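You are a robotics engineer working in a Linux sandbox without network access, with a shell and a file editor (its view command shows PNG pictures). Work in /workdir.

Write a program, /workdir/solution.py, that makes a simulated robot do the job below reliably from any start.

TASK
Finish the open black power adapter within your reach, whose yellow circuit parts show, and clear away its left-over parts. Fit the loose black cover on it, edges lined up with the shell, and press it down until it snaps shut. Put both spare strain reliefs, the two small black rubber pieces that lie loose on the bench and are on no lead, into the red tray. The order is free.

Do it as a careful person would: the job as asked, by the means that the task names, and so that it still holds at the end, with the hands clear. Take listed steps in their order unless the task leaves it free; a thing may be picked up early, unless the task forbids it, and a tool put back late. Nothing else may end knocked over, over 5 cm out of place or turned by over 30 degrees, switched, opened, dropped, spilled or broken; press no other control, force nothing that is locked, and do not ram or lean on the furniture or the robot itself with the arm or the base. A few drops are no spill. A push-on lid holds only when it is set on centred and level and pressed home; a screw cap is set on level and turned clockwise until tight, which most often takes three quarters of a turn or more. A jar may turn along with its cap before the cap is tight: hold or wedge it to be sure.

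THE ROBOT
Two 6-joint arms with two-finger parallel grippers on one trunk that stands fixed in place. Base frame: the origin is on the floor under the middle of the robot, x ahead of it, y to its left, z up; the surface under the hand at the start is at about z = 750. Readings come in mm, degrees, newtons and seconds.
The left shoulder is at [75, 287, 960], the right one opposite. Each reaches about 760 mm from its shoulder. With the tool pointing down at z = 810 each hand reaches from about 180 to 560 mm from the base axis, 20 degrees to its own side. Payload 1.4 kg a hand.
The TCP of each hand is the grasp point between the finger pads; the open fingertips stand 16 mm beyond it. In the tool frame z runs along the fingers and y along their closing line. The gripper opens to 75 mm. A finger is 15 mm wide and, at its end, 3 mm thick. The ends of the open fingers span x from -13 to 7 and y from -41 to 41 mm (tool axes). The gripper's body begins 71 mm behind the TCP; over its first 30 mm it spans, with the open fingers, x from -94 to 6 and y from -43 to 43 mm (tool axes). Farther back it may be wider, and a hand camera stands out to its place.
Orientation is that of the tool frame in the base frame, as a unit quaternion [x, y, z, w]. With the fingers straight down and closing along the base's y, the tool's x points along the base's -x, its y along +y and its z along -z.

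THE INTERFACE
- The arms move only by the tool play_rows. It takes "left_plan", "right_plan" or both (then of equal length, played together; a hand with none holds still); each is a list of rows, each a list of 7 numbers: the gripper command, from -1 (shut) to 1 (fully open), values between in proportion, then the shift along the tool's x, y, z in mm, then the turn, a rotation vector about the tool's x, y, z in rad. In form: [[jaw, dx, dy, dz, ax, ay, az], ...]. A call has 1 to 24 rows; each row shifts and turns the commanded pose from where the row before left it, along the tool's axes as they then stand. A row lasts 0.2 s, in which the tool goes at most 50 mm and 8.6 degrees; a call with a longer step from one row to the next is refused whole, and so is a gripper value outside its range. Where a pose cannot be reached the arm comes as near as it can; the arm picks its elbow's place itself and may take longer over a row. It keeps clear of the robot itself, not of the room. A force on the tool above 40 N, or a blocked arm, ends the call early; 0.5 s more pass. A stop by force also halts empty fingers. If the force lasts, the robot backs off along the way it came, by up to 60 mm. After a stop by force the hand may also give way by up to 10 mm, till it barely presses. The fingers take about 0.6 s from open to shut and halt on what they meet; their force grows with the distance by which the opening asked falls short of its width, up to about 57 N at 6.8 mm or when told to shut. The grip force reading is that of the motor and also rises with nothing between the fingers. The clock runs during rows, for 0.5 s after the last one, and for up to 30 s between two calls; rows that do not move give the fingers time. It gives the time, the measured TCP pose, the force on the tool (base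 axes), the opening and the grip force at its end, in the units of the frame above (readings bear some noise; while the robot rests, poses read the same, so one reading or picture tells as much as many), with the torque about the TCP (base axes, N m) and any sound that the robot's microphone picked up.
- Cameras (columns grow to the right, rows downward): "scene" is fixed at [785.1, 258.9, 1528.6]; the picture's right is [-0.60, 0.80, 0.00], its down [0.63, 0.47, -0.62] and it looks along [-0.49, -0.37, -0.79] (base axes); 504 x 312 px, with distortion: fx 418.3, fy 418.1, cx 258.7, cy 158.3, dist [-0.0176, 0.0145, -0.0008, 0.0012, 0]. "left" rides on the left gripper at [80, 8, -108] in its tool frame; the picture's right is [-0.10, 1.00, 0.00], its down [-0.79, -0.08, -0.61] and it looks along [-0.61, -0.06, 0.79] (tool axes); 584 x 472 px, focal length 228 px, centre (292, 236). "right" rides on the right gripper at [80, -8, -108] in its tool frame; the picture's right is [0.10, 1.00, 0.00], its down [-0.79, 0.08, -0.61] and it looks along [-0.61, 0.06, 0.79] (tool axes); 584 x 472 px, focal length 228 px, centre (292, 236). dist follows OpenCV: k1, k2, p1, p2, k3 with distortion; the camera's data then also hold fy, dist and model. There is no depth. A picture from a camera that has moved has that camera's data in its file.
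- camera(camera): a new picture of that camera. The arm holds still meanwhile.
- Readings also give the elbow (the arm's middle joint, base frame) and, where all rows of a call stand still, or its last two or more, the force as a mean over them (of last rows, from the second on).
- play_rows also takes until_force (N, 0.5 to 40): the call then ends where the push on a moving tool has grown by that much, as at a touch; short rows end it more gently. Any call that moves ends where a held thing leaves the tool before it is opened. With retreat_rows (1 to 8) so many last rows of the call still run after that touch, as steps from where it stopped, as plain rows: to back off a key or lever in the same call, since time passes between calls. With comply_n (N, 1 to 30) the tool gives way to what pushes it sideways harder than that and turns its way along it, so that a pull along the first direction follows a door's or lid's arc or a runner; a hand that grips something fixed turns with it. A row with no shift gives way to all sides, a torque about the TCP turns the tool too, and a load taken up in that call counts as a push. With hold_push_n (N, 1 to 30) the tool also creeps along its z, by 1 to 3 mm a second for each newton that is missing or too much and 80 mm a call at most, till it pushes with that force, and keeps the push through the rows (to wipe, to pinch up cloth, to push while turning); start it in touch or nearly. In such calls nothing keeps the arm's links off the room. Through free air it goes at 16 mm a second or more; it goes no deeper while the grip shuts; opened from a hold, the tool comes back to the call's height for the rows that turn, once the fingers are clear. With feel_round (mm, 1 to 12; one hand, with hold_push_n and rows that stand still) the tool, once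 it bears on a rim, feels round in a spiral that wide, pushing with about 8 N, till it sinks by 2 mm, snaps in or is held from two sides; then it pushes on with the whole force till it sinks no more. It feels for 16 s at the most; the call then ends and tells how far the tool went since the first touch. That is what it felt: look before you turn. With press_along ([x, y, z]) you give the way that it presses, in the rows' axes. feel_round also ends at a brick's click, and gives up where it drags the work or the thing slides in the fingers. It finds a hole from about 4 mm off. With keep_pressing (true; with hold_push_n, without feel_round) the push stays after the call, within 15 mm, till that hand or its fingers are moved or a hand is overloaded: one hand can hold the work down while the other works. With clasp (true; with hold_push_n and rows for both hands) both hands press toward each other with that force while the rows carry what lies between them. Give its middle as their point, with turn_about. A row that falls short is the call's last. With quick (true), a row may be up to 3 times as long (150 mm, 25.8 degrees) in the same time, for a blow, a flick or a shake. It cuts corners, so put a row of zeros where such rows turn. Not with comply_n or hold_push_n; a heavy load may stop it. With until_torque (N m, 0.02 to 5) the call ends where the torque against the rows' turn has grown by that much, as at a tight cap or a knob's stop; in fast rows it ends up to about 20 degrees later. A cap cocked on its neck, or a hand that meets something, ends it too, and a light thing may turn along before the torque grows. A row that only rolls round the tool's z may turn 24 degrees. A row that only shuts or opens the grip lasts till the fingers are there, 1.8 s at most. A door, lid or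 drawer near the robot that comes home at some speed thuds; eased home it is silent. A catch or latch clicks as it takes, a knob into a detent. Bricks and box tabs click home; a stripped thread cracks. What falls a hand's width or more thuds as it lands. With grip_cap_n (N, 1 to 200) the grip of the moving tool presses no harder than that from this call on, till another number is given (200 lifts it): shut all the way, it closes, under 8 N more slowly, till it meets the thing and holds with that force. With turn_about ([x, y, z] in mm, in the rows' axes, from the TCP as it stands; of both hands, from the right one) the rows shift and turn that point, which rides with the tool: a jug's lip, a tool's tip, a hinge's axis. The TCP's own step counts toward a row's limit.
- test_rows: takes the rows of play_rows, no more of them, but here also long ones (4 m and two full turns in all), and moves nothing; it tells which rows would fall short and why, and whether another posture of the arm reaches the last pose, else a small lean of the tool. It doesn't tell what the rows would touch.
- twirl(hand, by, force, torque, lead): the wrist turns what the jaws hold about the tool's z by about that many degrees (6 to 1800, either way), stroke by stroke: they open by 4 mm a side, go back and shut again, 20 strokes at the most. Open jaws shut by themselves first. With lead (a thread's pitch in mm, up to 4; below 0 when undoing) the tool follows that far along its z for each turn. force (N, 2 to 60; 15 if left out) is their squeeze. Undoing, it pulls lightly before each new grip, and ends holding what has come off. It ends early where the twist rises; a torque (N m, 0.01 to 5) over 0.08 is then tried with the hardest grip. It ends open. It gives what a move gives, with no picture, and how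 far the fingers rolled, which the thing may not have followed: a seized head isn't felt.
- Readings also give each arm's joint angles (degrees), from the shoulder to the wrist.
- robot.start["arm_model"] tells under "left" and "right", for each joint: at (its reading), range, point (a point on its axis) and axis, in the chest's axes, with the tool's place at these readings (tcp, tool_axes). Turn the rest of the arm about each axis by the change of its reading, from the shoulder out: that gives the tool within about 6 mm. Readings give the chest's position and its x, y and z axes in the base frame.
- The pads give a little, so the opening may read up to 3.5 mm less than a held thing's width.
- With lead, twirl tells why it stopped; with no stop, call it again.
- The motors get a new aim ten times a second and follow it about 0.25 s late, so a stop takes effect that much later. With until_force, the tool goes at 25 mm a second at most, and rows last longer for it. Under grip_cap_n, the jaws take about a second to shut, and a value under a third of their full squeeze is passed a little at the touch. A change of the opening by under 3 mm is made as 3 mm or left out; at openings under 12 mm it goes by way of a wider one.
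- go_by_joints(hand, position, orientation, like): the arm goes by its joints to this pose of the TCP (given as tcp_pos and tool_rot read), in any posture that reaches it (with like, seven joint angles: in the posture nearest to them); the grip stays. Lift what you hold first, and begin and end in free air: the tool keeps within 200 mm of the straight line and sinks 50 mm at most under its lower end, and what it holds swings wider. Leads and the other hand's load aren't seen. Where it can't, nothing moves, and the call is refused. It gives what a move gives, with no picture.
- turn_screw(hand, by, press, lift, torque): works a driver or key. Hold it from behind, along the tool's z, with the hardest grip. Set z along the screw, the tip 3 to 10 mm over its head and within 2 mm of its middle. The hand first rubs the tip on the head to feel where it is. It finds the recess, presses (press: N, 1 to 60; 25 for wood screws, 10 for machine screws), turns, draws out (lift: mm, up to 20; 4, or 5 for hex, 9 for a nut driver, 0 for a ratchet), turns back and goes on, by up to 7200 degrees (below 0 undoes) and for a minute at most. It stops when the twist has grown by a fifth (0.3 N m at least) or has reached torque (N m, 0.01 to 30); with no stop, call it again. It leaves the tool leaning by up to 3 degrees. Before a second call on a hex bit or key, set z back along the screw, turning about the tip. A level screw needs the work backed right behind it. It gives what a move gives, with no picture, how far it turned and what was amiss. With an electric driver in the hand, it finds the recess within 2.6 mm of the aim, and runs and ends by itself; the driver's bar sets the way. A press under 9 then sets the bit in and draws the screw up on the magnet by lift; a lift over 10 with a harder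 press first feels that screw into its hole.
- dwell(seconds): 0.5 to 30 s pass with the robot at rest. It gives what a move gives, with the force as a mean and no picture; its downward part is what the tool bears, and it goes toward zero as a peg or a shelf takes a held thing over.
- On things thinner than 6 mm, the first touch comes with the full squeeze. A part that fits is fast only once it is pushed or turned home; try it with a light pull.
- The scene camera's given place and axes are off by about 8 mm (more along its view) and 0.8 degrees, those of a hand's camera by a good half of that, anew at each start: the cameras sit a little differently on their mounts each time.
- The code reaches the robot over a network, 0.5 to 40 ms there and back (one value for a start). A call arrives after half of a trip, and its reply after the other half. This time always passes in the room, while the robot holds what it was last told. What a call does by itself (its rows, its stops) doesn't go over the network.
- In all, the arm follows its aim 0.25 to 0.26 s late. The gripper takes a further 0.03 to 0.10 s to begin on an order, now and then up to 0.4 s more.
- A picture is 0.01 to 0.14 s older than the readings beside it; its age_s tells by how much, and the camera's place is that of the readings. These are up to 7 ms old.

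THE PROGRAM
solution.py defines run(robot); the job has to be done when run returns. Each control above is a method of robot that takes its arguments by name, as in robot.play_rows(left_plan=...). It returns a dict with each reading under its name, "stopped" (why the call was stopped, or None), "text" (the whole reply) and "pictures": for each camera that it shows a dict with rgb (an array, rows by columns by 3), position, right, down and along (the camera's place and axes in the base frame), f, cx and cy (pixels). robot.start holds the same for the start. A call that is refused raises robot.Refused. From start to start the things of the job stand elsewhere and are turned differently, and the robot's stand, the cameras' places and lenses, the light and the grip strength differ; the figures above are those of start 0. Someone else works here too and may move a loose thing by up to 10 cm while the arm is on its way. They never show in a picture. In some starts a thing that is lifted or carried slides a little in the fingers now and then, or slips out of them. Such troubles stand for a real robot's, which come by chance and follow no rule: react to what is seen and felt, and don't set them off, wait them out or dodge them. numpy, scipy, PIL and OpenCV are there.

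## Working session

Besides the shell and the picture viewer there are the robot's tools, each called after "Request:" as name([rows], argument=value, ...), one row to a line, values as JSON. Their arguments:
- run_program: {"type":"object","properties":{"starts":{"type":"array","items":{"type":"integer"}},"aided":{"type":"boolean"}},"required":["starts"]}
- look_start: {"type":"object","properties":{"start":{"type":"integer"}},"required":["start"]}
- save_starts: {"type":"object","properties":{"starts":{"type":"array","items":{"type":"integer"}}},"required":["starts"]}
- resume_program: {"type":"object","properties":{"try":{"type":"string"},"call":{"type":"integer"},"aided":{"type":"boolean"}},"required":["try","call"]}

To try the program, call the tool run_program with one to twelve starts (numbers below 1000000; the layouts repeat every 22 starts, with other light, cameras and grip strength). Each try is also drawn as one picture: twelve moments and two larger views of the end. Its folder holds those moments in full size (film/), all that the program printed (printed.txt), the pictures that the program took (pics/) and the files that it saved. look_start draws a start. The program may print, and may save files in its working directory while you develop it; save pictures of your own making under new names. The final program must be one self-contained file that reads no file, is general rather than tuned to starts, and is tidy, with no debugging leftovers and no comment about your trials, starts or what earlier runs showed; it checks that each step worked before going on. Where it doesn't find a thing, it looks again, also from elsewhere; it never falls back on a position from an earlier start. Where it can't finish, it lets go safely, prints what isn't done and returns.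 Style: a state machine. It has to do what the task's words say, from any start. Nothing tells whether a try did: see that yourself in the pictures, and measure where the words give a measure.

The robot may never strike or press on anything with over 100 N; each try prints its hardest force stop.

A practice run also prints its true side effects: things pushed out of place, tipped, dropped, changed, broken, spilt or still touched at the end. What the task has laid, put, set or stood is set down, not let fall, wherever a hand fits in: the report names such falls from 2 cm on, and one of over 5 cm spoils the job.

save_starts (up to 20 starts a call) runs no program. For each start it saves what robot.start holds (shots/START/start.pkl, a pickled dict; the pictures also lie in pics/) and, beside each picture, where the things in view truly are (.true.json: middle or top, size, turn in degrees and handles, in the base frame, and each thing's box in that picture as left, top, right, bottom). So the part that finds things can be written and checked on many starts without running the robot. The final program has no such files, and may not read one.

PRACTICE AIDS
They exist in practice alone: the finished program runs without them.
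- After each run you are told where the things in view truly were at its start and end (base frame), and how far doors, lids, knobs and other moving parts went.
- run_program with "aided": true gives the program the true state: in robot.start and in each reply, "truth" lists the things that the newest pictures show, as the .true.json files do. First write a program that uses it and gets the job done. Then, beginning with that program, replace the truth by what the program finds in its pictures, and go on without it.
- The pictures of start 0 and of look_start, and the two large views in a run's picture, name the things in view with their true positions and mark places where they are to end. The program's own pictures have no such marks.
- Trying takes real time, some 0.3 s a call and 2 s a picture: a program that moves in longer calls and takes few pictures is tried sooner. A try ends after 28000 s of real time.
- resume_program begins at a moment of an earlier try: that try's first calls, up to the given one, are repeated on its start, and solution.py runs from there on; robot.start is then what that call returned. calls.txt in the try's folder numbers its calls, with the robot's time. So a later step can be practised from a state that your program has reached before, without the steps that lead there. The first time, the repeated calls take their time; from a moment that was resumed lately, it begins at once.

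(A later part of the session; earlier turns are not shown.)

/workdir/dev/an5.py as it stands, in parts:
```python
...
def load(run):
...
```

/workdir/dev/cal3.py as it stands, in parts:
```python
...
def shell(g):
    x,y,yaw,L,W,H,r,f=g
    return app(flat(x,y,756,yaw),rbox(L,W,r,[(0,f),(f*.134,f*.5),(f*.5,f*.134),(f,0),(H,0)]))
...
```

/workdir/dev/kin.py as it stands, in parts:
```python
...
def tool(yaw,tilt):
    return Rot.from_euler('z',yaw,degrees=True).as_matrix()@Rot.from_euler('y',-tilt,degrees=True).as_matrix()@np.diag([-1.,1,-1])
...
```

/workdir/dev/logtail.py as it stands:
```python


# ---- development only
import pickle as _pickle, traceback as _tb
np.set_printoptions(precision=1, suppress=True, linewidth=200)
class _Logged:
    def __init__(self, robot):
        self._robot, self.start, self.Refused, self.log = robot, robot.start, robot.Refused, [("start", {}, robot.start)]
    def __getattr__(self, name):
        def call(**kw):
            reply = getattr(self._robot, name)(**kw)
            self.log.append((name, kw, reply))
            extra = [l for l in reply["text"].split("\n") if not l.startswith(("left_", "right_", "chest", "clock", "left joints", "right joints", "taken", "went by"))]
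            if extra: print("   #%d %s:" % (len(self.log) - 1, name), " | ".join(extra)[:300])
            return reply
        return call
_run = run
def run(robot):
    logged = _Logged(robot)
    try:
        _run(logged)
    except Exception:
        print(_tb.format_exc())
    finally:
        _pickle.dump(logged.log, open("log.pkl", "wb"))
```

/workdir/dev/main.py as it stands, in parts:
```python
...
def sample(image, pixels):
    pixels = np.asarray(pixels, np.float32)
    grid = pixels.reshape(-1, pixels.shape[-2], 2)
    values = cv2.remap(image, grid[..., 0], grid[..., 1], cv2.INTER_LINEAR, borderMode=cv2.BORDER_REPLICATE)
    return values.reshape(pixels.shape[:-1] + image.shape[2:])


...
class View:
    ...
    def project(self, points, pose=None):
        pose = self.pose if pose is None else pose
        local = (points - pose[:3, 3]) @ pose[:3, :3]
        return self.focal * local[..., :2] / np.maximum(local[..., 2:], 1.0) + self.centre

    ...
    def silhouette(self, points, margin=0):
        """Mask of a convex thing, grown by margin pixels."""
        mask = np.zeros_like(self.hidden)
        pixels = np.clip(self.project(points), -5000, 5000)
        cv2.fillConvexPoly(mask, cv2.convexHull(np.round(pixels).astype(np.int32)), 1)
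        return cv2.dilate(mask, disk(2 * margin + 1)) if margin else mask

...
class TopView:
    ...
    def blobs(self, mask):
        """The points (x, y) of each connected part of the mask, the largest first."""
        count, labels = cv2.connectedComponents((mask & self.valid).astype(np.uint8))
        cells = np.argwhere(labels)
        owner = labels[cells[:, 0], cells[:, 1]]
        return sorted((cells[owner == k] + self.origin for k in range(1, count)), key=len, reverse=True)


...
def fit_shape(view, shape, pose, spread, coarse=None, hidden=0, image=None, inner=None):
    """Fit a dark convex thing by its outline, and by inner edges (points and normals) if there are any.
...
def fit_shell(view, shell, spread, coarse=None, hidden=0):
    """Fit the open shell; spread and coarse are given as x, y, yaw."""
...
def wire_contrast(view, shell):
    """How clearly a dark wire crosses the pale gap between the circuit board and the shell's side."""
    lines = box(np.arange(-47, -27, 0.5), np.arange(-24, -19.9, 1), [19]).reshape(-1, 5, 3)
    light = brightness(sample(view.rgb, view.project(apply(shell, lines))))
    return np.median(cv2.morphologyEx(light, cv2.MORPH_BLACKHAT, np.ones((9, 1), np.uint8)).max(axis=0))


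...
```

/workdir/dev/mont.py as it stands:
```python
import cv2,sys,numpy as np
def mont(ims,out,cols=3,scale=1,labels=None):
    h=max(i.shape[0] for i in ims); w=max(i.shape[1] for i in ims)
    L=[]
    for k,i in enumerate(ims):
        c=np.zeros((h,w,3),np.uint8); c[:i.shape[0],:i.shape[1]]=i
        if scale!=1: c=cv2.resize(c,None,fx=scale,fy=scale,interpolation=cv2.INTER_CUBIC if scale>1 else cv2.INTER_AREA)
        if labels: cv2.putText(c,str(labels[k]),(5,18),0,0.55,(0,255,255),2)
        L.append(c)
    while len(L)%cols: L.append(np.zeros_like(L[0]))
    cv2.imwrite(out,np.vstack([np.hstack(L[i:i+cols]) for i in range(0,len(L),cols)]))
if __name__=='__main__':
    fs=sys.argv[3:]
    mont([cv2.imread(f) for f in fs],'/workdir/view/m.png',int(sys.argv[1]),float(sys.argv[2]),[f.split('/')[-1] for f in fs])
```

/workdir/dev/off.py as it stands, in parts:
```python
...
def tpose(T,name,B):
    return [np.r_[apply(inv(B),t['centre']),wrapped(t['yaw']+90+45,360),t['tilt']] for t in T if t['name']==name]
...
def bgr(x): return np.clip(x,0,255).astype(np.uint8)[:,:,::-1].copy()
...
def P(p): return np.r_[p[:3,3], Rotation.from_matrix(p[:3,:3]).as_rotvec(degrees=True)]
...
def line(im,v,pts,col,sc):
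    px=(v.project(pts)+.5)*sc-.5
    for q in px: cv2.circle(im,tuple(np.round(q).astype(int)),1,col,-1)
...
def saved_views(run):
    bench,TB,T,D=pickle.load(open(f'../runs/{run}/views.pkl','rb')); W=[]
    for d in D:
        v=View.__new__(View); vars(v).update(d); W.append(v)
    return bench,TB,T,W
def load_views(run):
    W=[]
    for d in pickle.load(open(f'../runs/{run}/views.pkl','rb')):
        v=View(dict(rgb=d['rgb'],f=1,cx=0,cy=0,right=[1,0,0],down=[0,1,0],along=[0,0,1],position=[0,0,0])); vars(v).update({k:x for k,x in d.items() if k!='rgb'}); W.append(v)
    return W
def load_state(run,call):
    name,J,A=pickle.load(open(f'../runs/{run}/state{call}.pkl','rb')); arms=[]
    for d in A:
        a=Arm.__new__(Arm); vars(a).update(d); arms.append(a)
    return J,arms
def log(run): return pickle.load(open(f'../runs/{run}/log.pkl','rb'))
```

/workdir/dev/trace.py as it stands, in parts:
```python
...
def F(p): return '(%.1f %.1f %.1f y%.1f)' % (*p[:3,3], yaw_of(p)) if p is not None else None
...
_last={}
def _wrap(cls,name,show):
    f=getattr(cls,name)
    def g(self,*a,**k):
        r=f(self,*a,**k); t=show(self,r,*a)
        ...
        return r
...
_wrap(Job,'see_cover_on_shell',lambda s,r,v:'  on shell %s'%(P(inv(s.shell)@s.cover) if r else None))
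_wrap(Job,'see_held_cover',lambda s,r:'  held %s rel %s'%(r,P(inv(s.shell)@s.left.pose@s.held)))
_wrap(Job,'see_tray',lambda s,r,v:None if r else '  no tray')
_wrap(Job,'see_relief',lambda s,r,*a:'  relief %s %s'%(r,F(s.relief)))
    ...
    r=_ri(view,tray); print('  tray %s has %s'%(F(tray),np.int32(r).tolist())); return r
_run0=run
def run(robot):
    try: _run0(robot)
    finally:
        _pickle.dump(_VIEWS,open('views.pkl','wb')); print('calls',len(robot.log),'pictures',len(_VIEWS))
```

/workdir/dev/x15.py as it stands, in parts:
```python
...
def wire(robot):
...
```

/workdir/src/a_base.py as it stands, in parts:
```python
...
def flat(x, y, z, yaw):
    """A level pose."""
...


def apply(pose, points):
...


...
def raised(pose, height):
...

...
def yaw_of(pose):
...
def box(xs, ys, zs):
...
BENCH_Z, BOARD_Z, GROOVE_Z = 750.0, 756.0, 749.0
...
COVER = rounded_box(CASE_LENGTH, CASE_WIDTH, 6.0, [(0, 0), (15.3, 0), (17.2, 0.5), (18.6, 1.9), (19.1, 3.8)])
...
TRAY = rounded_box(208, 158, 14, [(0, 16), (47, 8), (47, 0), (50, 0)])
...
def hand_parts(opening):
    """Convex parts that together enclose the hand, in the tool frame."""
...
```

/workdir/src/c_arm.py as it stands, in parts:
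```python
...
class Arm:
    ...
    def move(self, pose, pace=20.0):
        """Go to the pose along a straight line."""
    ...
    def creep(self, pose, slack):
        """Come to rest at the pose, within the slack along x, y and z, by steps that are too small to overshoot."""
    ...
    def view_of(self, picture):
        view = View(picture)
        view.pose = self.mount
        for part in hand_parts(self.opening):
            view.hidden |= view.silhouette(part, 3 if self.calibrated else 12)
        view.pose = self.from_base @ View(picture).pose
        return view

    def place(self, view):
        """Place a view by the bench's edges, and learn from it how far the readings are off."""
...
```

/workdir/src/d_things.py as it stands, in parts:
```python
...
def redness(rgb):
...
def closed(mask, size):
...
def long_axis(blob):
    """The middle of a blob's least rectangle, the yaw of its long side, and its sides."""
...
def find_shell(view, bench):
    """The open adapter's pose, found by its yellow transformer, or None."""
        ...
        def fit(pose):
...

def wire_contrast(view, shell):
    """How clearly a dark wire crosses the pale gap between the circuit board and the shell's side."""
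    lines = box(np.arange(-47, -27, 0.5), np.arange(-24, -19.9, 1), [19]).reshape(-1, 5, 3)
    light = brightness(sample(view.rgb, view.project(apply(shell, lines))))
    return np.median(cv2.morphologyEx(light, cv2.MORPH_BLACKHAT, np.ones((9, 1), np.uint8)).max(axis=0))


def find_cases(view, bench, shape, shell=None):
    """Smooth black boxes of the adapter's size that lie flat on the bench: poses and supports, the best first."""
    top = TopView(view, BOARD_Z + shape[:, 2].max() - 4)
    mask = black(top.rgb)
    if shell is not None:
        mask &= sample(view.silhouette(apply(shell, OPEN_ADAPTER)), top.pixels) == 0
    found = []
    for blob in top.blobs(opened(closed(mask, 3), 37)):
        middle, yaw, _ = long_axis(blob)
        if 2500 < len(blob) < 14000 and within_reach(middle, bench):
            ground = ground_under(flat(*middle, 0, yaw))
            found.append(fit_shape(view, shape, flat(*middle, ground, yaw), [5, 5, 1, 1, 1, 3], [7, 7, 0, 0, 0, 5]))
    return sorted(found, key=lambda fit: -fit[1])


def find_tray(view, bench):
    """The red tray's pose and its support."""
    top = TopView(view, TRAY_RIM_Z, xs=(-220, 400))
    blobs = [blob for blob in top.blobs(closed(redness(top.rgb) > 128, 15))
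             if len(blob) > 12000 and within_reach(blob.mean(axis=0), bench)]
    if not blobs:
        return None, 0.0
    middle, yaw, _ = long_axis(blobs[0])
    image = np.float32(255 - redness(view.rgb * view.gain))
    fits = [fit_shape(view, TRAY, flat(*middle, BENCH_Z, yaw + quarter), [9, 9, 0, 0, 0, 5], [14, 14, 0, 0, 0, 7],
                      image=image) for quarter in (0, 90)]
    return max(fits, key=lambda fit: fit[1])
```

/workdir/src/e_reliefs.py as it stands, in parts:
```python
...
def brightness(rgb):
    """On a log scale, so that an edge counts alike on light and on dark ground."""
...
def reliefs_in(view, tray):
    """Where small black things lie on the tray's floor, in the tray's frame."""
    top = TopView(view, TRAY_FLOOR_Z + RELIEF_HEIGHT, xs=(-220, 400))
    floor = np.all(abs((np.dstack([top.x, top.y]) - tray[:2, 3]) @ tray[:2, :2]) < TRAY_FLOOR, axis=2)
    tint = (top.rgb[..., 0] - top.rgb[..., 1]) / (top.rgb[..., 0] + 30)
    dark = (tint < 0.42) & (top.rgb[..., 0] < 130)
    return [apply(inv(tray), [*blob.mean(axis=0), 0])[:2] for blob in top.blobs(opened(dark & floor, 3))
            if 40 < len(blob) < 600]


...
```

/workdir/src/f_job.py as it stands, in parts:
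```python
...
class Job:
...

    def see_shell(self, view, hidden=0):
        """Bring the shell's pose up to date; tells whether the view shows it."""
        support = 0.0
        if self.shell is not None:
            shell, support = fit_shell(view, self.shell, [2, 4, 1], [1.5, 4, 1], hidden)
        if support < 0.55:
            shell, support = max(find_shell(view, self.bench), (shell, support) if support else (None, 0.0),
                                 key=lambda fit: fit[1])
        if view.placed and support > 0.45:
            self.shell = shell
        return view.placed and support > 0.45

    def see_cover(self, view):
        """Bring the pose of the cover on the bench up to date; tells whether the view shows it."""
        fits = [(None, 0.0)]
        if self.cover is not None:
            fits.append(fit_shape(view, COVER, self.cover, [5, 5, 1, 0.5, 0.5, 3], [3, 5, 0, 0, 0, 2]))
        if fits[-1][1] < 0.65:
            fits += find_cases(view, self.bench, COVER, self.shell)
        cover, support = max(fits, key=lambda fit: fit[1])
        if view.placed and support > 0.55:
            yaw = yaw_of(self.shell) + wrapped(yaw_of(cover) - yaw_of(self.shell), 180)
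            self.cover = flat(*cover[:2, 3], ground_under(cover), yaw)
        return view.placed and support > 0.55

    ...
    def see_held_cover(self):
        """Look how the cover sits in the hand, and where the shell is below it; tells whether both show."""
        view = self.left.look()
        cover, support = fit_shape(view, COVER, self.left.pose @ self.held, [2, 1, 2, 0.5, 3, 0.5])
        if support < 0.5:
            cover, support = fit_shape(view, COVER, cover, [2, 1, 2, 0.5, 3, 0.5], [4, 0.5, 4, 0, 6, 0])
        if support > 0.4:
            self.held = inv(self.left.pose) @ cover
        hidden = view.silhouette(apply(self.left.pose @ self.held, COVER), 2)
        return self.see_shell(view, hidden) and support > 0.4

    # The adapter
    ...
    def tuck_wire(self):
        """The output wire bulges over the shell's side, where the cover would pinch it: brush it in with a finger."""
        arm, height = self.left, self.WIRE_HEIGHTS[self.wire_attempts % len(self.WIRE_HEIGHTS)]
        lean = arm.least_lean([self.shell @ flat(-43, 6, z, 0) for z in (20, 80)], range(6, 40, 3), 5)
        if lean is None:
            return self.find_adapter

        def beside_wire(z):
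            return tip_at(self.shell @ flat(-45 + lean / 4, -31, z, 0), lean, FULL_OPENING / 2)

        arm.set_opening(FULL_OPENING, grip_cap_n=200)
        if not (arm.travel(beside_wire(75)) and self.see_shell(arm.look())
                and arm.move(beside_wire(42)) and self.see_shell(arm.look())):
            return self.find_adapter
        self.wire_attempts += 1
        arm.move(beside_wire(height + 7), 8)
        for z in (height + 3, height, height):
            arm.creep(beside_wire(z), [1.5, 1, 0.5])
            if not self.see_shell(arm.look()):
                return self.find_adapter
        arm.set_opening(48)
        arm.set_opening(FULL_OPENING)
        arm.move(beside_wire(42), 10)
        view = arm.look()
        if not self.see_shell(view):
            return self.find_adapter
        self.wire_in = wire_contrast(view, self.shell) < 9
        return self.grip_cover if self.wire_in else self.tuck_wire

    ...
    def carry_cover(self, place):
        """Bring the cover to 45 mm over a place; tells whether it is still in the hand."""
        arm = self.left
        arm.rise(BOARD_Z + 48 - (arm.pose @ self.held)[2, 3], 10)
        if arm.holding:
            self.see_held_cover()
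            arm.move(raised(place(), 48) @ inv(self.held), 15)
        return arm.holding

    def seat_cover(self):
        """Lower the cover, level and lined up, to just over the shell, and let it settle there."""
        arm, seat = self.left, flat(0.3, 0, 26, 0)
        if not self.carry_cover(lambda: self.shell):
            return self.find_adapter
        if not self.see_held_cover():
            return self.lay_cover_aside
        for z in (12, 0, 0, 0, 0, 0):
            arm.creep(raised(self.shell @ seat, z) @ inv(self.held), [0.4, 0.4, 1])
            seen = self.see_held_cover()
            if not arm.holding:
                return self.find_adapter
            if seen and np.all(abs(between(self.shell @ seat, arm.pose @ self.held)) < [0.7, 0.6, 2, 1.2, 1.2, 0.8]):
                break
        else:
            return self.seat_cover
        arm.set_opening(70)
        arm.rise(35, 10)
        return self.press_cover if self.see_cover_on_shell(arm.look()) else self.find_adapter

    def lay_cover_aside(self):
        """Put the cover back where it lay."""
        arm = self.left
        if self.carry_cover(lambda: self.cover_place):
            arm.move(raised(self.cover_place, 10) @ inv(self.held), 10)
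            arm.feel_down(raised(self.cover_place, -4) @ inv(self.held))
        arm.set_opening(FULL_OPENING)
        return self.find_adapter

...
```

View /workdir/view/m.png

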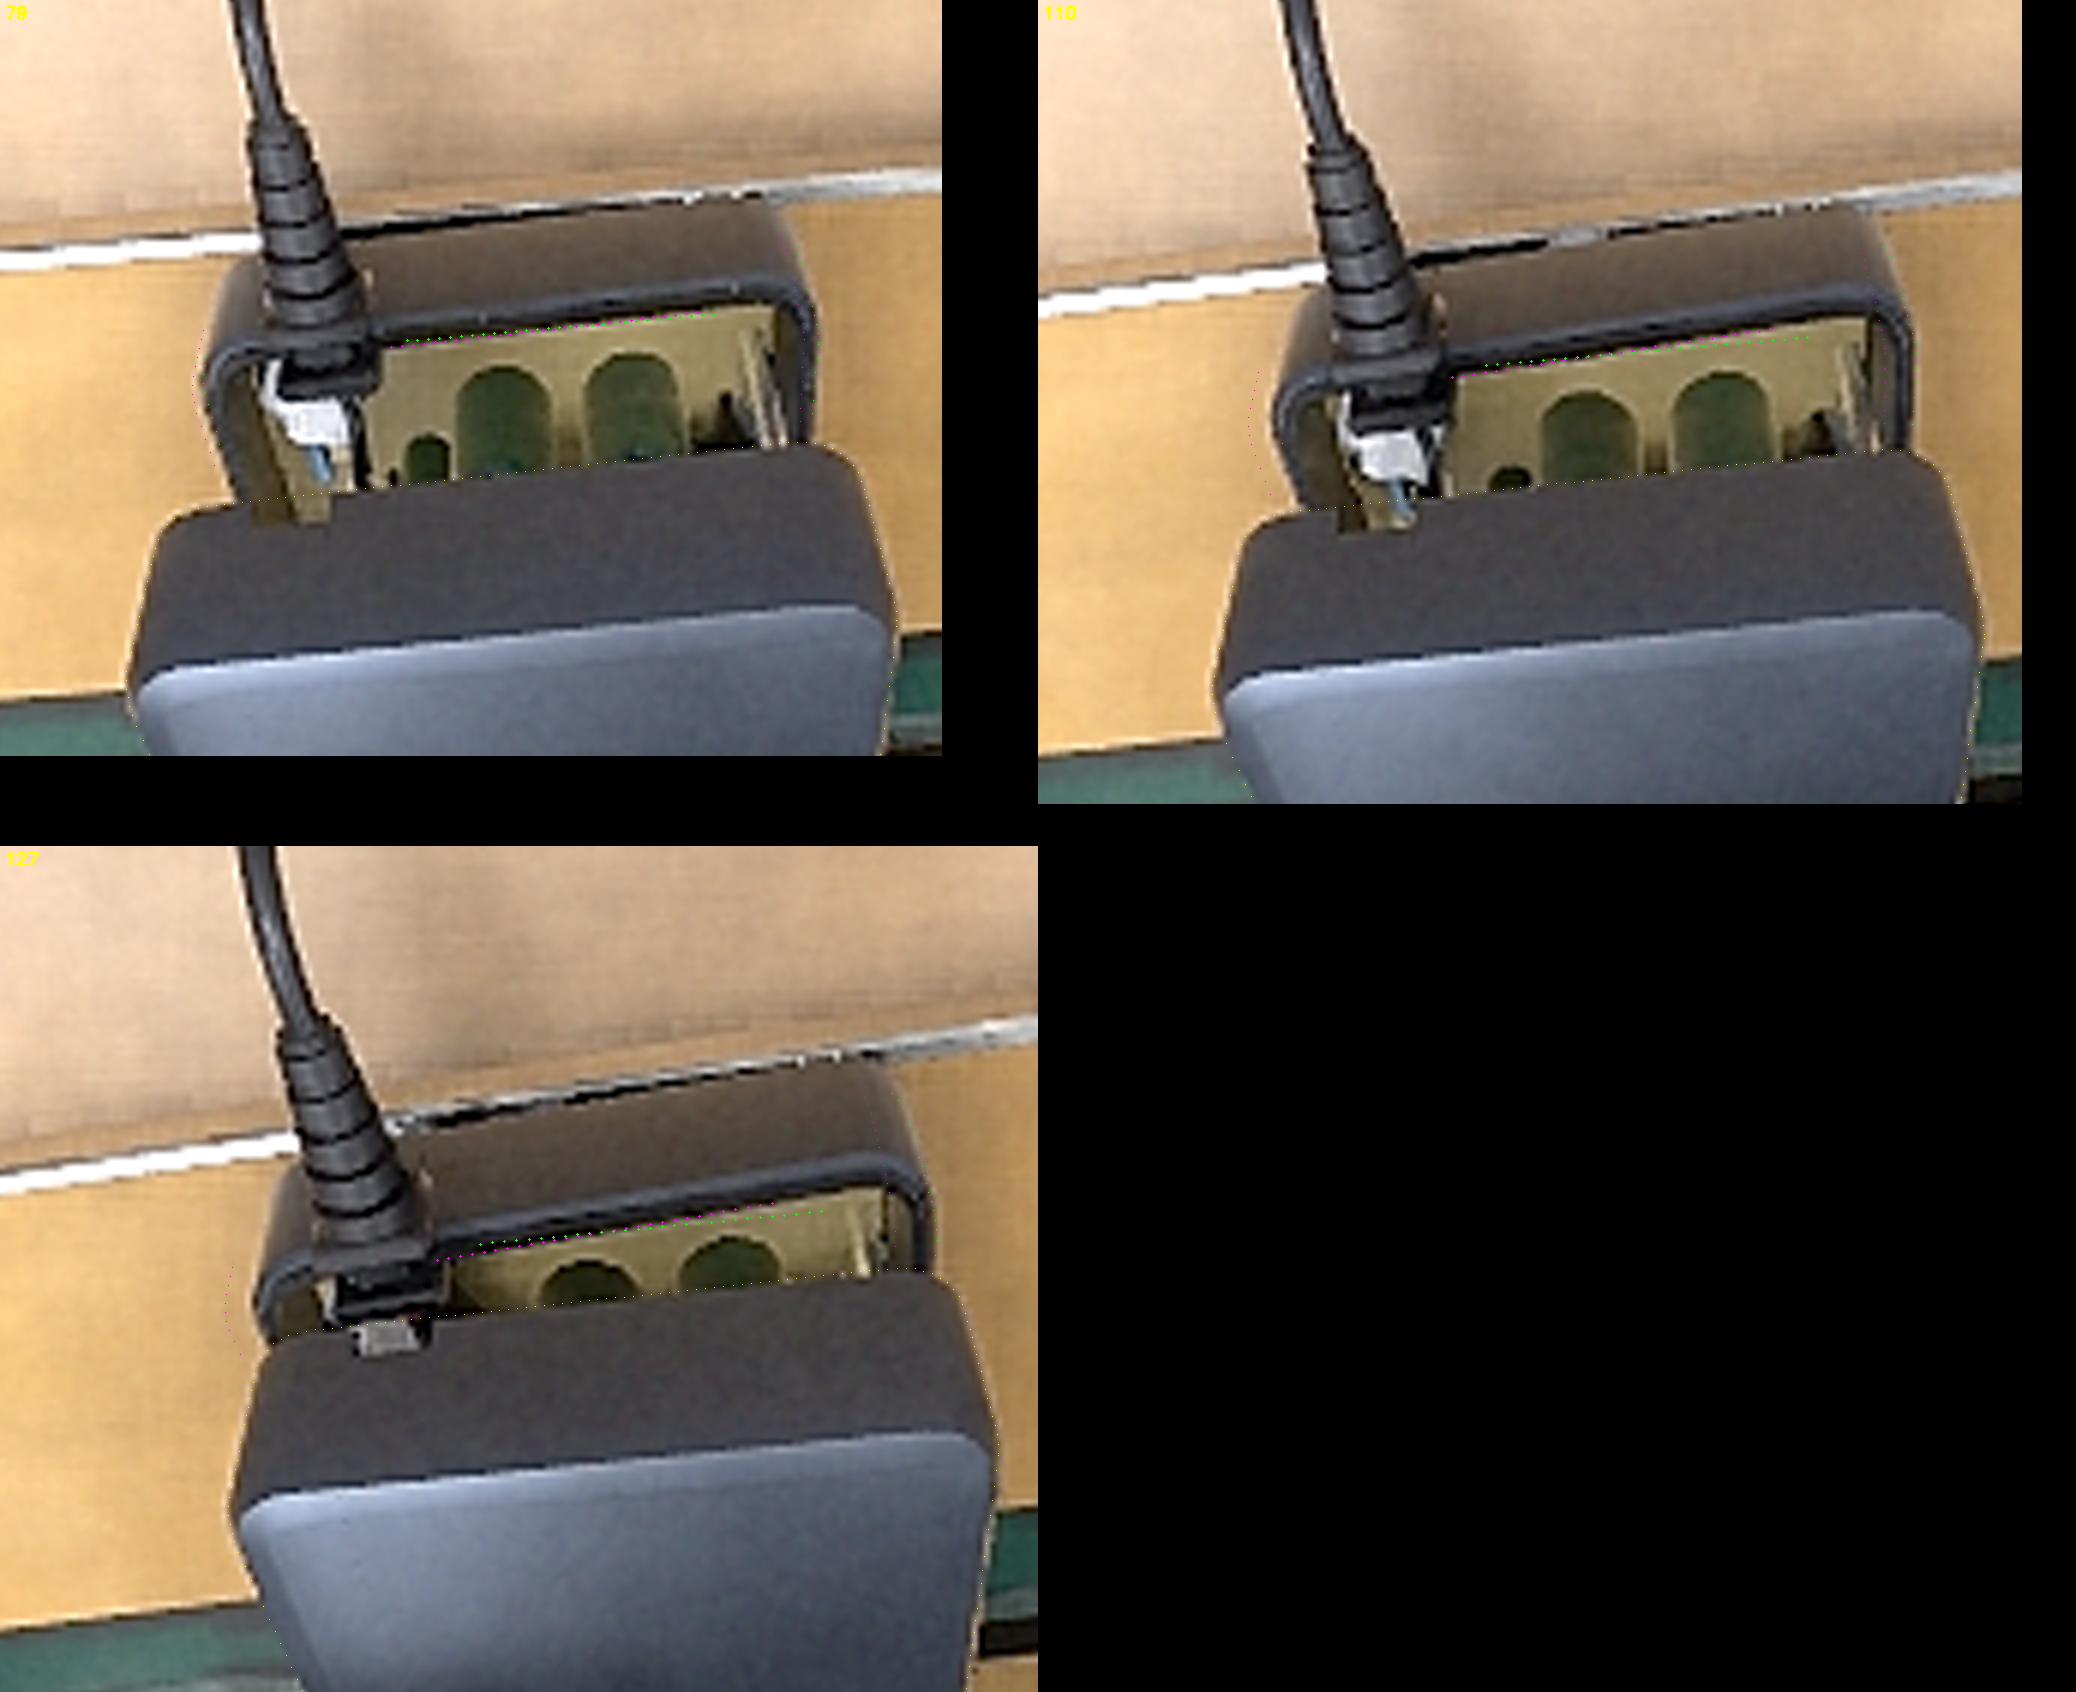

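```bash
cd /workdir/dev; cat > t27.py <<'E'
from off import *
run='033_start0'; W={v.call:v for v in load_views(run)}; L=log(run); J,(a,_)=load_state(run,75); held=J['held']; shell0=J['shell']
for i in sorted(W)[12:76:2]:
    v=W[i]; T={t['name']:t for t in L[i][2]['truth']}
    if not hasattr(v,'shell') or 'closed power adapter' not in T: continue
    c,s=fit_shape(v,COVER,v.tool@held,[2,1,2,.5,3,.5],[2,.5,2,0,3,0]); hid=v.silhouette(apply(c,COVER),2)
    ty=T['closed power adapter']['yaw']+135; out=[]
    for d in (-2,0,2):
        p=v.shell@flat(-48,0,0,0); p=flat(*p[:3,3],ty+d)@flat(48,0,0,0)
        sh,s=fit_shell(v,p,[1,4,2],[0,4,0],hid); out.append('%5.1f %5.1f y%5.1f s%.2f'%(*sh[:2,3],yaw_of(sh)-ty,s))
    print(i,'h%.0f'%(c[2,3]-756),ty,' | '.join(out))
E
python3 t27.py
```

```text
77 h47 2.0 -16.6   2.8 y -4.7 s0.40 | -15.4  -1.1 y  0.3 s0.47 | -15.4  -1.1 y  0.4 s0.47
110 h38 2.0 -15.6  -1.2 y -0.7 s1.00 | -15.6  -0.9 y -0.1 s0.97 | -15.5  -0.5 y  0.3 s0.95
143 h29 2.0 -15.6  -2.9 y -1.2 s1.00 | -15.5  -2.3 y -0.4 s0.93 | -15.4  -1.9 y  0.1 s0.91
162 h29 2.0 -15.5  -3.3 y -1.0 s0.95 | -15.5  -2.8 y -0.3 s0.93 | -15.4  -2.4 y  0.1 s0.91
181 h44 2.0 -15.6  -2.1 y -0.5 s0.97 | -15.5  -1.8 y  0.0 s0.93 | -15.5  -1.5 y  0.4 s0.92
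220 h38 2.0 -15.6  -1.9 y -1.0 s1.00 | -15.6  -1.4 y -0.3 s0.98 | -15.6  -1.0 y  0.1 s0.93
255 h29 2.0 -15.6  -1.8 y -1.0 s0.96 | -15.5  -1.3 y -0.3 s0.96 | -15.5  -0.9 y  0.2 s0.92
279 h30 2.0 -15.5  -2.5 y -1.0 s0.98 | -15.5  -2.1 y -0.4 s0.95 | -15.5  -1.6 y  0.0 s0.91
297 h42 2.0 -15.9  -2.5 y -1.1 s0.98 | -15.8  -1.9 y -0.5 s0.95 | -15.8  -1.6 y -0.1 s0.93
344 h39 2.0 -16.2  -1.2 y -1.1 s0.89 | -16.1  -0.7 y -0.5 s0.84 | -15.8   0.6 y  1.3 s0.84
364 h31 2.0 -16.2  -3.4 y -1.2 s0.88 | -16.2  -3.0 y -0.7 s0.90 | -15.8  -1.6 y  1.0 s0.88
384 h29 2.0 -16.1  -3.0 y -1.5 s1.00 | -16.0  -2.2 y -0.7 s0.86 | -16.0  -1.9 y -0.2 s0.86
393 h43 2.0 -16.1  -2.6 y -0.8 s1.00 | -16.1  -2.2 y -0.3 s0.94 | -16.0  -1.9 y  0.1 s0.92
438 h42 2.0 -16.1  -2.1 y -0.8 s0.98 | -16.1  -1.7 y -0.3 s1.00 | -16.1  -1.3 y  0.2 s0.95
465 h29 2.0 -16.1  -2.9 y -1.1 s0.96 | -16.0  -2.4 y -0.4 s0.89 | -16.0  -2.0 y -0.1 s0.89
488 h29 2.0 -16.1  -2.6 y -1.2 s0.95 | -16.0  -2.1 y -0.5 s0.88 | -16.0  -1.8 y -0.1 s0.91
498 h42 2.0 -16.2  -2.6 y -1.1 s1.00 | -16.2  -2.0 y -0.4 s0.94 | -16.2  -1.7 y -0.0 s0.94
544 h36 2.0 -16.3  -2.4 y -1.2 s0.91 | -16.2  -1.9 y -0.5 s0.83 | -16.2  -1.6 y -0.2 s0.93
629 h23 -3.0 -16.9  -9.3 y -1.2 s1.00 | -16.8  -8.4 y  0.1 s1.00 | -16.4  -7.2 y  1.6 s1.00
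701 h26 -6.0 -16.6 -10.7 y -0.3 s0.91 | -16.4 -10.2 y  0.3 s0.86 | -16.4 -10.0 y  0.6 s0.87
765 h40 -6.0 -17.5 -12.3 y -1.5 s0.79 | -17.2 -11.5 y -0.4 s0.85 | -17.1 -11.2 y  0.2 s0.87
812 h38 -6.0 -17.4 -11.6 y -1.0 s0.83 | -17.1 -10.9 y -0.0 s0.88 | -17.1 -10.7 y  0.3 s0.88
843 h29 -6.0 -17.3 -12.0 y -1.1 s0.84 | -17.1 -11.4 y -0.4 s0.82 | -16.9 -10.8 y  0.4 s0.79
861 h29 -6.0 -17.4 -11.4 y -1.2 s0.80 | -17.1 -10.7 y -0.2 s0.80 | -16.9 -10.1 y  0.6 s0.80
872 h44 -6.0 -17.8 -11.4 y -0.3 s0.77 | -17.7 -11.0 y  0.2 s0.75 | -17.5 -10.5 y  0.9 s0.80
918 h38 -6.0 -18.1 -11.6 y -0.7 s0.70 | -18.0 -11.2 y -0.2 s0.68 | -17.8 -10.7 y  0.5 s0.66
1006 h24 -7.0 -18.2 -14.5 y -2.3 s0.64 | -17.4 -13.0 y -0.1 s0.86 | -17.3 -11.7 y  2.0 s0.93
1095 h25 -8.0 -18.4 -14.3 y -0.4 s0.67 | -18.3 -13.9 y  0.2 s0.69 | -17.8 -12.8 y  1.8 s0.89
1142 h44 -8.0 -19.0 -14.2 y -0.9 s0.65 | -18.8 -13.7 y -0.2 s0.66 | -18.5 -13.0 y  0.7 s0.65
1189 h39 -9.0 -19.7 -14.1 y -0.7 s0.61 | -19.6 -13.7 y -0.2 s0.59 | -19.2 -12.9 y  1.0 s0.59
```

```bash
cd /workdir/dev; cat > t28.py <<'E'
from off import *
ims=[];lab=[]
for run in sys.argv[1:]:
    for v in load_views(run):
        if getattr(v,'shell',None) is None or v.opening<70 or v.side!='left': continue
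        shell=v.shell; t=apply(inv(shell)@v.tool,[6,-37.5,16])
        if t[2]>85 or abs(t[1]+31)>25 or t[0]>-25: continue
        g=np.mgrid[-58:-18:.2,-36:0:.2]; pts=apply(shell,np.dstack([g[0],g[1],np.full(g[0].shape,19.)]))
        im=bgr(255*(sample(v.rgb,v.project(pts))*v.gain/255*1.6)**.8)
        for y in (-29,-24,-20): cv2.line(im,(int((y+36)*5),0),(int((y+36)*5),12),(255,0,255))
        for x in (-52,-46,-29): cv2.line(im,(0,int((x+58)*5)),(12,int((x+58)*5)),(255,0,255))
        ims.append(im[::-1,::-1].copy()); lab.append('%s h%d %s %.2f'%(run[9:],t[2],v.wire and v.wire[0][1],wire_contrast(v,shell)))
mont(ims,'../view/m.png',min(len(ims),9),1 if len(ims)>8 else 1.5,lab)
E
python3 t28.py 033_start0
```

```text
(no output)
```

View /workdir/view/m.png

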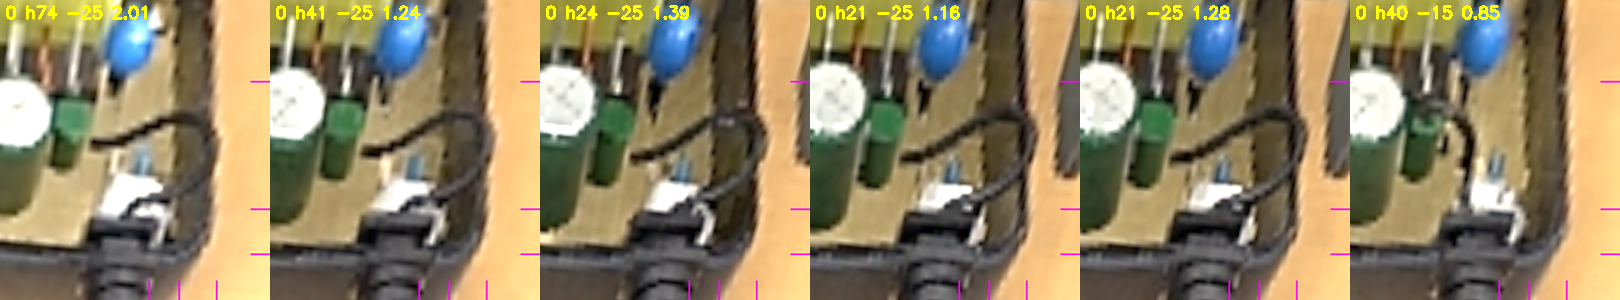

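```bash
cd /workdir; python3 - <<'E'
p='src/d_things.py'; s=open(p).read()
a=s.index('def wire_contrast'); b=s.index('def find_cases')
s=s[:a]+'''def wire_contrast(view, shell):
    """How clearly the dark output wire crosses the pale circuit board on its way to the shell's side."""
    lines = box(np.arange(-42, -28, 0.5), range(-21, -16), [19]).reshape(-1, 5, 3)
    light = brightness(sample(view.rgb, view.project(apply(shell, lines))))
    return np.median(cv2.morphologyEx(light, cv2.MORPH_BLACKHAT, np.ones((9, 1), np.uint8))[4:-4].max(axis=0))


'''+s[b:]
a=s.index('    middle, yaw, _ = long_axis(blobs[0])')
s=s[:a]+'''    middle, yaw, sides = long_axis(blobs[0])
    image = np.float32(255 - redness(view.rgb * view.gain))
    fits = []
    # Part of the tray may be out of sight, so each corner of the red patch is tried as one of the tray's.
    for quarter, seen in ((0, sides), (90, sides[::-1])):
        for corner in box((-1, 1), (-1, 1), [0])[:, :2]:
            pose = flat(*middle, BENCH_Z, yaw + quarter) @ flat(*corner * (np.array(seen) / 2 - TRAY.max(axis=0)[:2]), 0, 0)
            fits.append(fit_shape(view, TRAY, pose, [9, 9, 0, 0, 0, 5], [10, 10, 0, 0, 0, 5], image=image))
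    return max(fits, key=lambda fit: fit[1])

'''
open(p,'w').write(s)
p='src/e_reliefs.py'; s=open(p).read()
s=s.replace('''    dark = (tint < 0.42) & (top.rgb[..., 0] < 130)
''','''    dark = (tint < 0.42) & (top.rgb[..., 0] < 130) & closed(redness(top.rgb) > 128, 31)
''')
open(p,'w').write(s)
p='src/c_arm.py'; s=open(p).read()
s=s.replace('''        for part in hand_parts(self.opening):
''','''        pinched = [box((-22, 18), (-14, 14), (0, 24))] if self.holding and self.opening < 30 else []
        for part in hand_parts(self.opening) + pinched:
''')
open(p,'w').write(s)
p='src/f_job.py'; s=open(p).read()
a=s.index('    def see_shell('); b=s.index('    def see_cover(')
s=s[:a]+'''    def see_shell(self, view):
        """Bring the shell's pose up to date; tells whether the view shows it."""
        fits = [(None, 0.0) if self.shell is None else fit_shell(view, self.shell, [2, 4, 1], [1.5, 4, 1])]
        if fits[0][1] < 0.55:
            fits.append(find_shell(view, self.bench))
        shell, support = max(fits, key=lambda fit: fit[1])
        if view.placed and support > 0.45:
            self.shell = shell
        return view.placed and support > 0.45

'''+s[b:]
s=s.replace('''        return self.see_shell(view, hidden) and support > 0.4
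''','''        shell, shell_support = fit_shell(view, self.shell, [1, 4, 2], [0, 4, 0], hidden)
        if abs(yaw_of(shell) - yaw_of(self.shell)) < 1.2:      # too little of it shows to trust a slight turn
            shell, shell_support = fit_shell(view, self.shell, [0.3, 4, 0], [0, 4, 0], hidden)
        if shell_support > 0.55:
            self.shell = shell
        return view.placed and support > 0.4 and shell_support > 0.55
''')
s=s.replace("wire_contrast(view, self.shell) < 9","wire_contrast(view, self.shell) < 0.5")
s=s.replace('''            self.see_held_cover()
            arm.move(raised(place(), 48) @ inv(self.held), 15)
''','''            arm.move(raised(place, 48) @ inv(self.held), 15)
''').replace("self.carry_cover(lambda: self.shell)","self.carry_cover(self.shell)").replace("self.carry_cover(lambda: self.cover_place)","self.carry_cover(self.cover_place)")
s=s.replace('''            arm.creep(raised(self.shell @ seat, z) @ inv(self.held), [0.4, 0.4, 1])
''','''            arm.creep(raised(self.shell @ seat, z) @ inv(self.held), [0.4, 0.4, 1] if z == 0 else [0.7, 0.5, 2.5])
''')
open(p,'w').write(s)
E
cd dev; python3 - <<'E'
s=open('trace.py').read()
s=s.replace("_wrap(Job,'see_held_cover',lambda s,r:'  held %s rel %s'%(r,P(inv(s.shell)@s.left.pose@s.held)))","""def _held(s,r):
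    _last['view']['shell']=s.shell; _last['view']['held']=s.held
    return '  held %s rel %s shell %s'%(r,P(inv(s.shell)@s.left.pose@s.held),F(s.shell))
_wrap(Job,'see_held_cover',_held)""")
s=s.replace("_wrap(Job,'see_tray',lambda s,r,v:None if r else '  no tray')","""def _tray(s,r,v):
    if 'view' in _last and getattr(v,'call',0): _last['view']['tray']=s.tray
    return None if r else '  no tray'
_wrap(Job,'see_tray',_tray)""")
s=s.replace("_run0=run\n","_run0=run\nimport builtins as _b\n_out=open('trace.txt','w')\ndef print(*a):\n    _b.print(*a,file=_out,flush=True)\n    if str(a[0]).startswith(('Not done','Traceback','calls')): _b.print(*a)\n")
open('trace.py','w').write(s)
E
./build.sh trace.py; python3 t28.py 033_start0; cat > t29.py <<'E'
from off import *
for run in ('032_start12','032_start15','032_start37','032_start7','032_start20'):
    bench,TB,T,W=saved_views(run); p,s=find_tray(W[9],bench); print(P(p),s,tpose(T,'red reject tray',TB))
J,_=load_state('033_start0',75)
for v in load_views('033_start0')[-13:]:
    t0=time.time(); p,s=find_tray(v,J['bench']); print(v.call,p is not None and (P(p),s,reliefs_in(v,p)),time.time()-t0)
S=pickle.load(open('starts.pkl','rb'))
for s in range(0,40,3):
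    B,T,W=S[s]; p,sup=find_tray(W[2],B); print(s,p is not None and P(p)[:2]-tpose(T,'red reject tray',B)[0][:2],round(sup,2),end=';')
print([round(float(wire_contrast(v,v.shell)),2) for v in load_views('033_start0')[3:11] if hasattr(v,'shell')])
E
python3 t29.py
```

```text
1514 solution.py
[170.   15.6 750.    0.    0.  -83.6] 0.6197604790419161 [array([171.2,  12.8, 775. ,   7. ,   0. ])]
[149.  -32.1 750.    0.    0.  -89.4] 0.5492227979274611 [array([ 149.3,  -43.1,  775. , -179. ,    0. ])]
[156.8 -41.9 750.    0.    0.  -87.7] 0.7591036414565826 [array([ 149.3,  -43.1,  775. , -179. ,    0. ])]
[ 145.8 -112.7  750.     0.     0.   -88. ] 0.9430199430199431 [array([ 146.4, -118. ,  775. ,    2. ,    0. ])]
[171.2 -14.  750.    0.    0.  -88.9] 0.9577039274924471 [array([171.9,  -6.3, 775. ,   1. ,   0. ])]
1277 False 0.11857342720031738
1320 False 0.1298387050628662
1362 False 0.12297248840332031
1406 False 0.13114118576049805
1416 (array([181.3, -62. , 750. ,   0. ,   0. ,  -0.1]), np.float64(0.5850746268656717), []) 1.6036908626556396
1419 (array([160.7, -59.1, 750. ,   0. ,   0. , -89.6]), np.float64(0.7137404580152672), []) 1.3225865364074707Traceback (most recent call last):
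  File "/workdir/dev/t29.py", line 6, in <module>
    t0=time.time(); p,s=find_tray(v,J['bench']); print(v.call,p is not None and (P(p),s,reliefs_in(v,p)),time.time()-t0)
                        ~~~~~~~~~^^^^^^^^^^^^^^
  File "/workdir/dev/main.py", line 879, in find_tray
    fits.append(fit_shape(view, TRAY, pose, [9, 9, 0, 0, 0, 5], [10, 10, 0, 0, 0, 5], image=image))
                ~~~~~~~~~^^^^^^^^^^^^^^^^^^^^^^^^^^^^^^^^^^^^^^^^^^^^^^^^^^^^^^^^^^^^^^^^^^^^^^^^^
  File "/workdir/dev/main.py", line 385, in fit_shape
    points, normals = visible_outline(nudged(pose, step))
                      ~~~~~~~~~~~~~~~^^^^^^^^^^^^^^^^^^^^
  File "/workdir/dev/main.py", line 373, in visible_outline
    points, normals = outline(view, shape, at)
                      ~~~~~~~^^^^^^^^^^^^^^^^^
  File "/workdir/dev/main.py", line 337, in outline
    length = np.diff(ends)[side, None]
             ~~~~~~~~~~~~~^^^^^^^^^^^^
IndexError: index 26 is out of bounds for axis 0 with size 26
```

```bash
cd /workdir; ls; ls src dev runs | head -120; wc -l src/*; cat dev/build.sh
```

```text
__pycache__
dev
pics
runs
shots
solution.py
src
start0
view
dev:
A.pkl
__pycache__
an1.py
an2.py
an3.py
an4.py
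an5.py
an6.py
an7.py
an8.py
build.sh
cal1.pkl
cal1.py
cal2.pkl
cal2.py
cal3.py
cal4.pkl
cal4.py
cmdtrack.py
kin.py
lead.py
lead2.py
lib0.py
logtail.py
main.py
mont.py
off.py
plot.py
rect.py
rel.py
show.py
src_old1
src_old2
starts.pkl
t1.py
t10.py
t11.py
t12.py
t13.py
t14.py
t15.py
t16.py
t17.py
t18.py
t19.py
t2.py
t20.py
t21.py
t22.py
t23.py
t24.py
t25.py
t26.py
t27.py
t28.py
t29.py
t3.py
t4.py
t5.py
t6.py
t7.py
t8.py
t9.py
trace.py
v13.pkl
v14.pkl
vis.py
x1.py
x10.py
x11.py
x12.py
x13.py
x14.py
x15.py
x2.py
x3.py
x4.py
x5.py
x6.py
x7.py
x8.py
x9.py
xlib.py

runs:
003_start0
004_start1
004_start2
005_start12
005_start19
005_start4
005_start9
006_start0
007_start0
008_start0
009_start1
009_start2
010_start0
011_start1
011_start3
012_start3
013_start3
014_start3
015_start11
015_start6
016_start3
017_start3
018_start3
019_start3
020_start3
021_start3
022_start3
023_start3
024_start3
025_start3
026_start3
027_start3
028_start3
029_start3
  167 src/a_base.py
  339 src/b_vision.py
  252 src/c_arm.py
  123 src/d_things.py
  157 src/e_reliefs.py
  373 src/f_job.py
 1411 total
#!/bin/bash
# build.sh [tail file]
cd /workdir
cat src/[a-h]_*.py > dev/main.py
if [ -n "$1" ]; then cat dev/main.py dev/$1 dev/logtail.py > solution.py; else cp dev/main.py solution.py; fi
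python3 -m py_compile solution.py && wc -l solution.py
```

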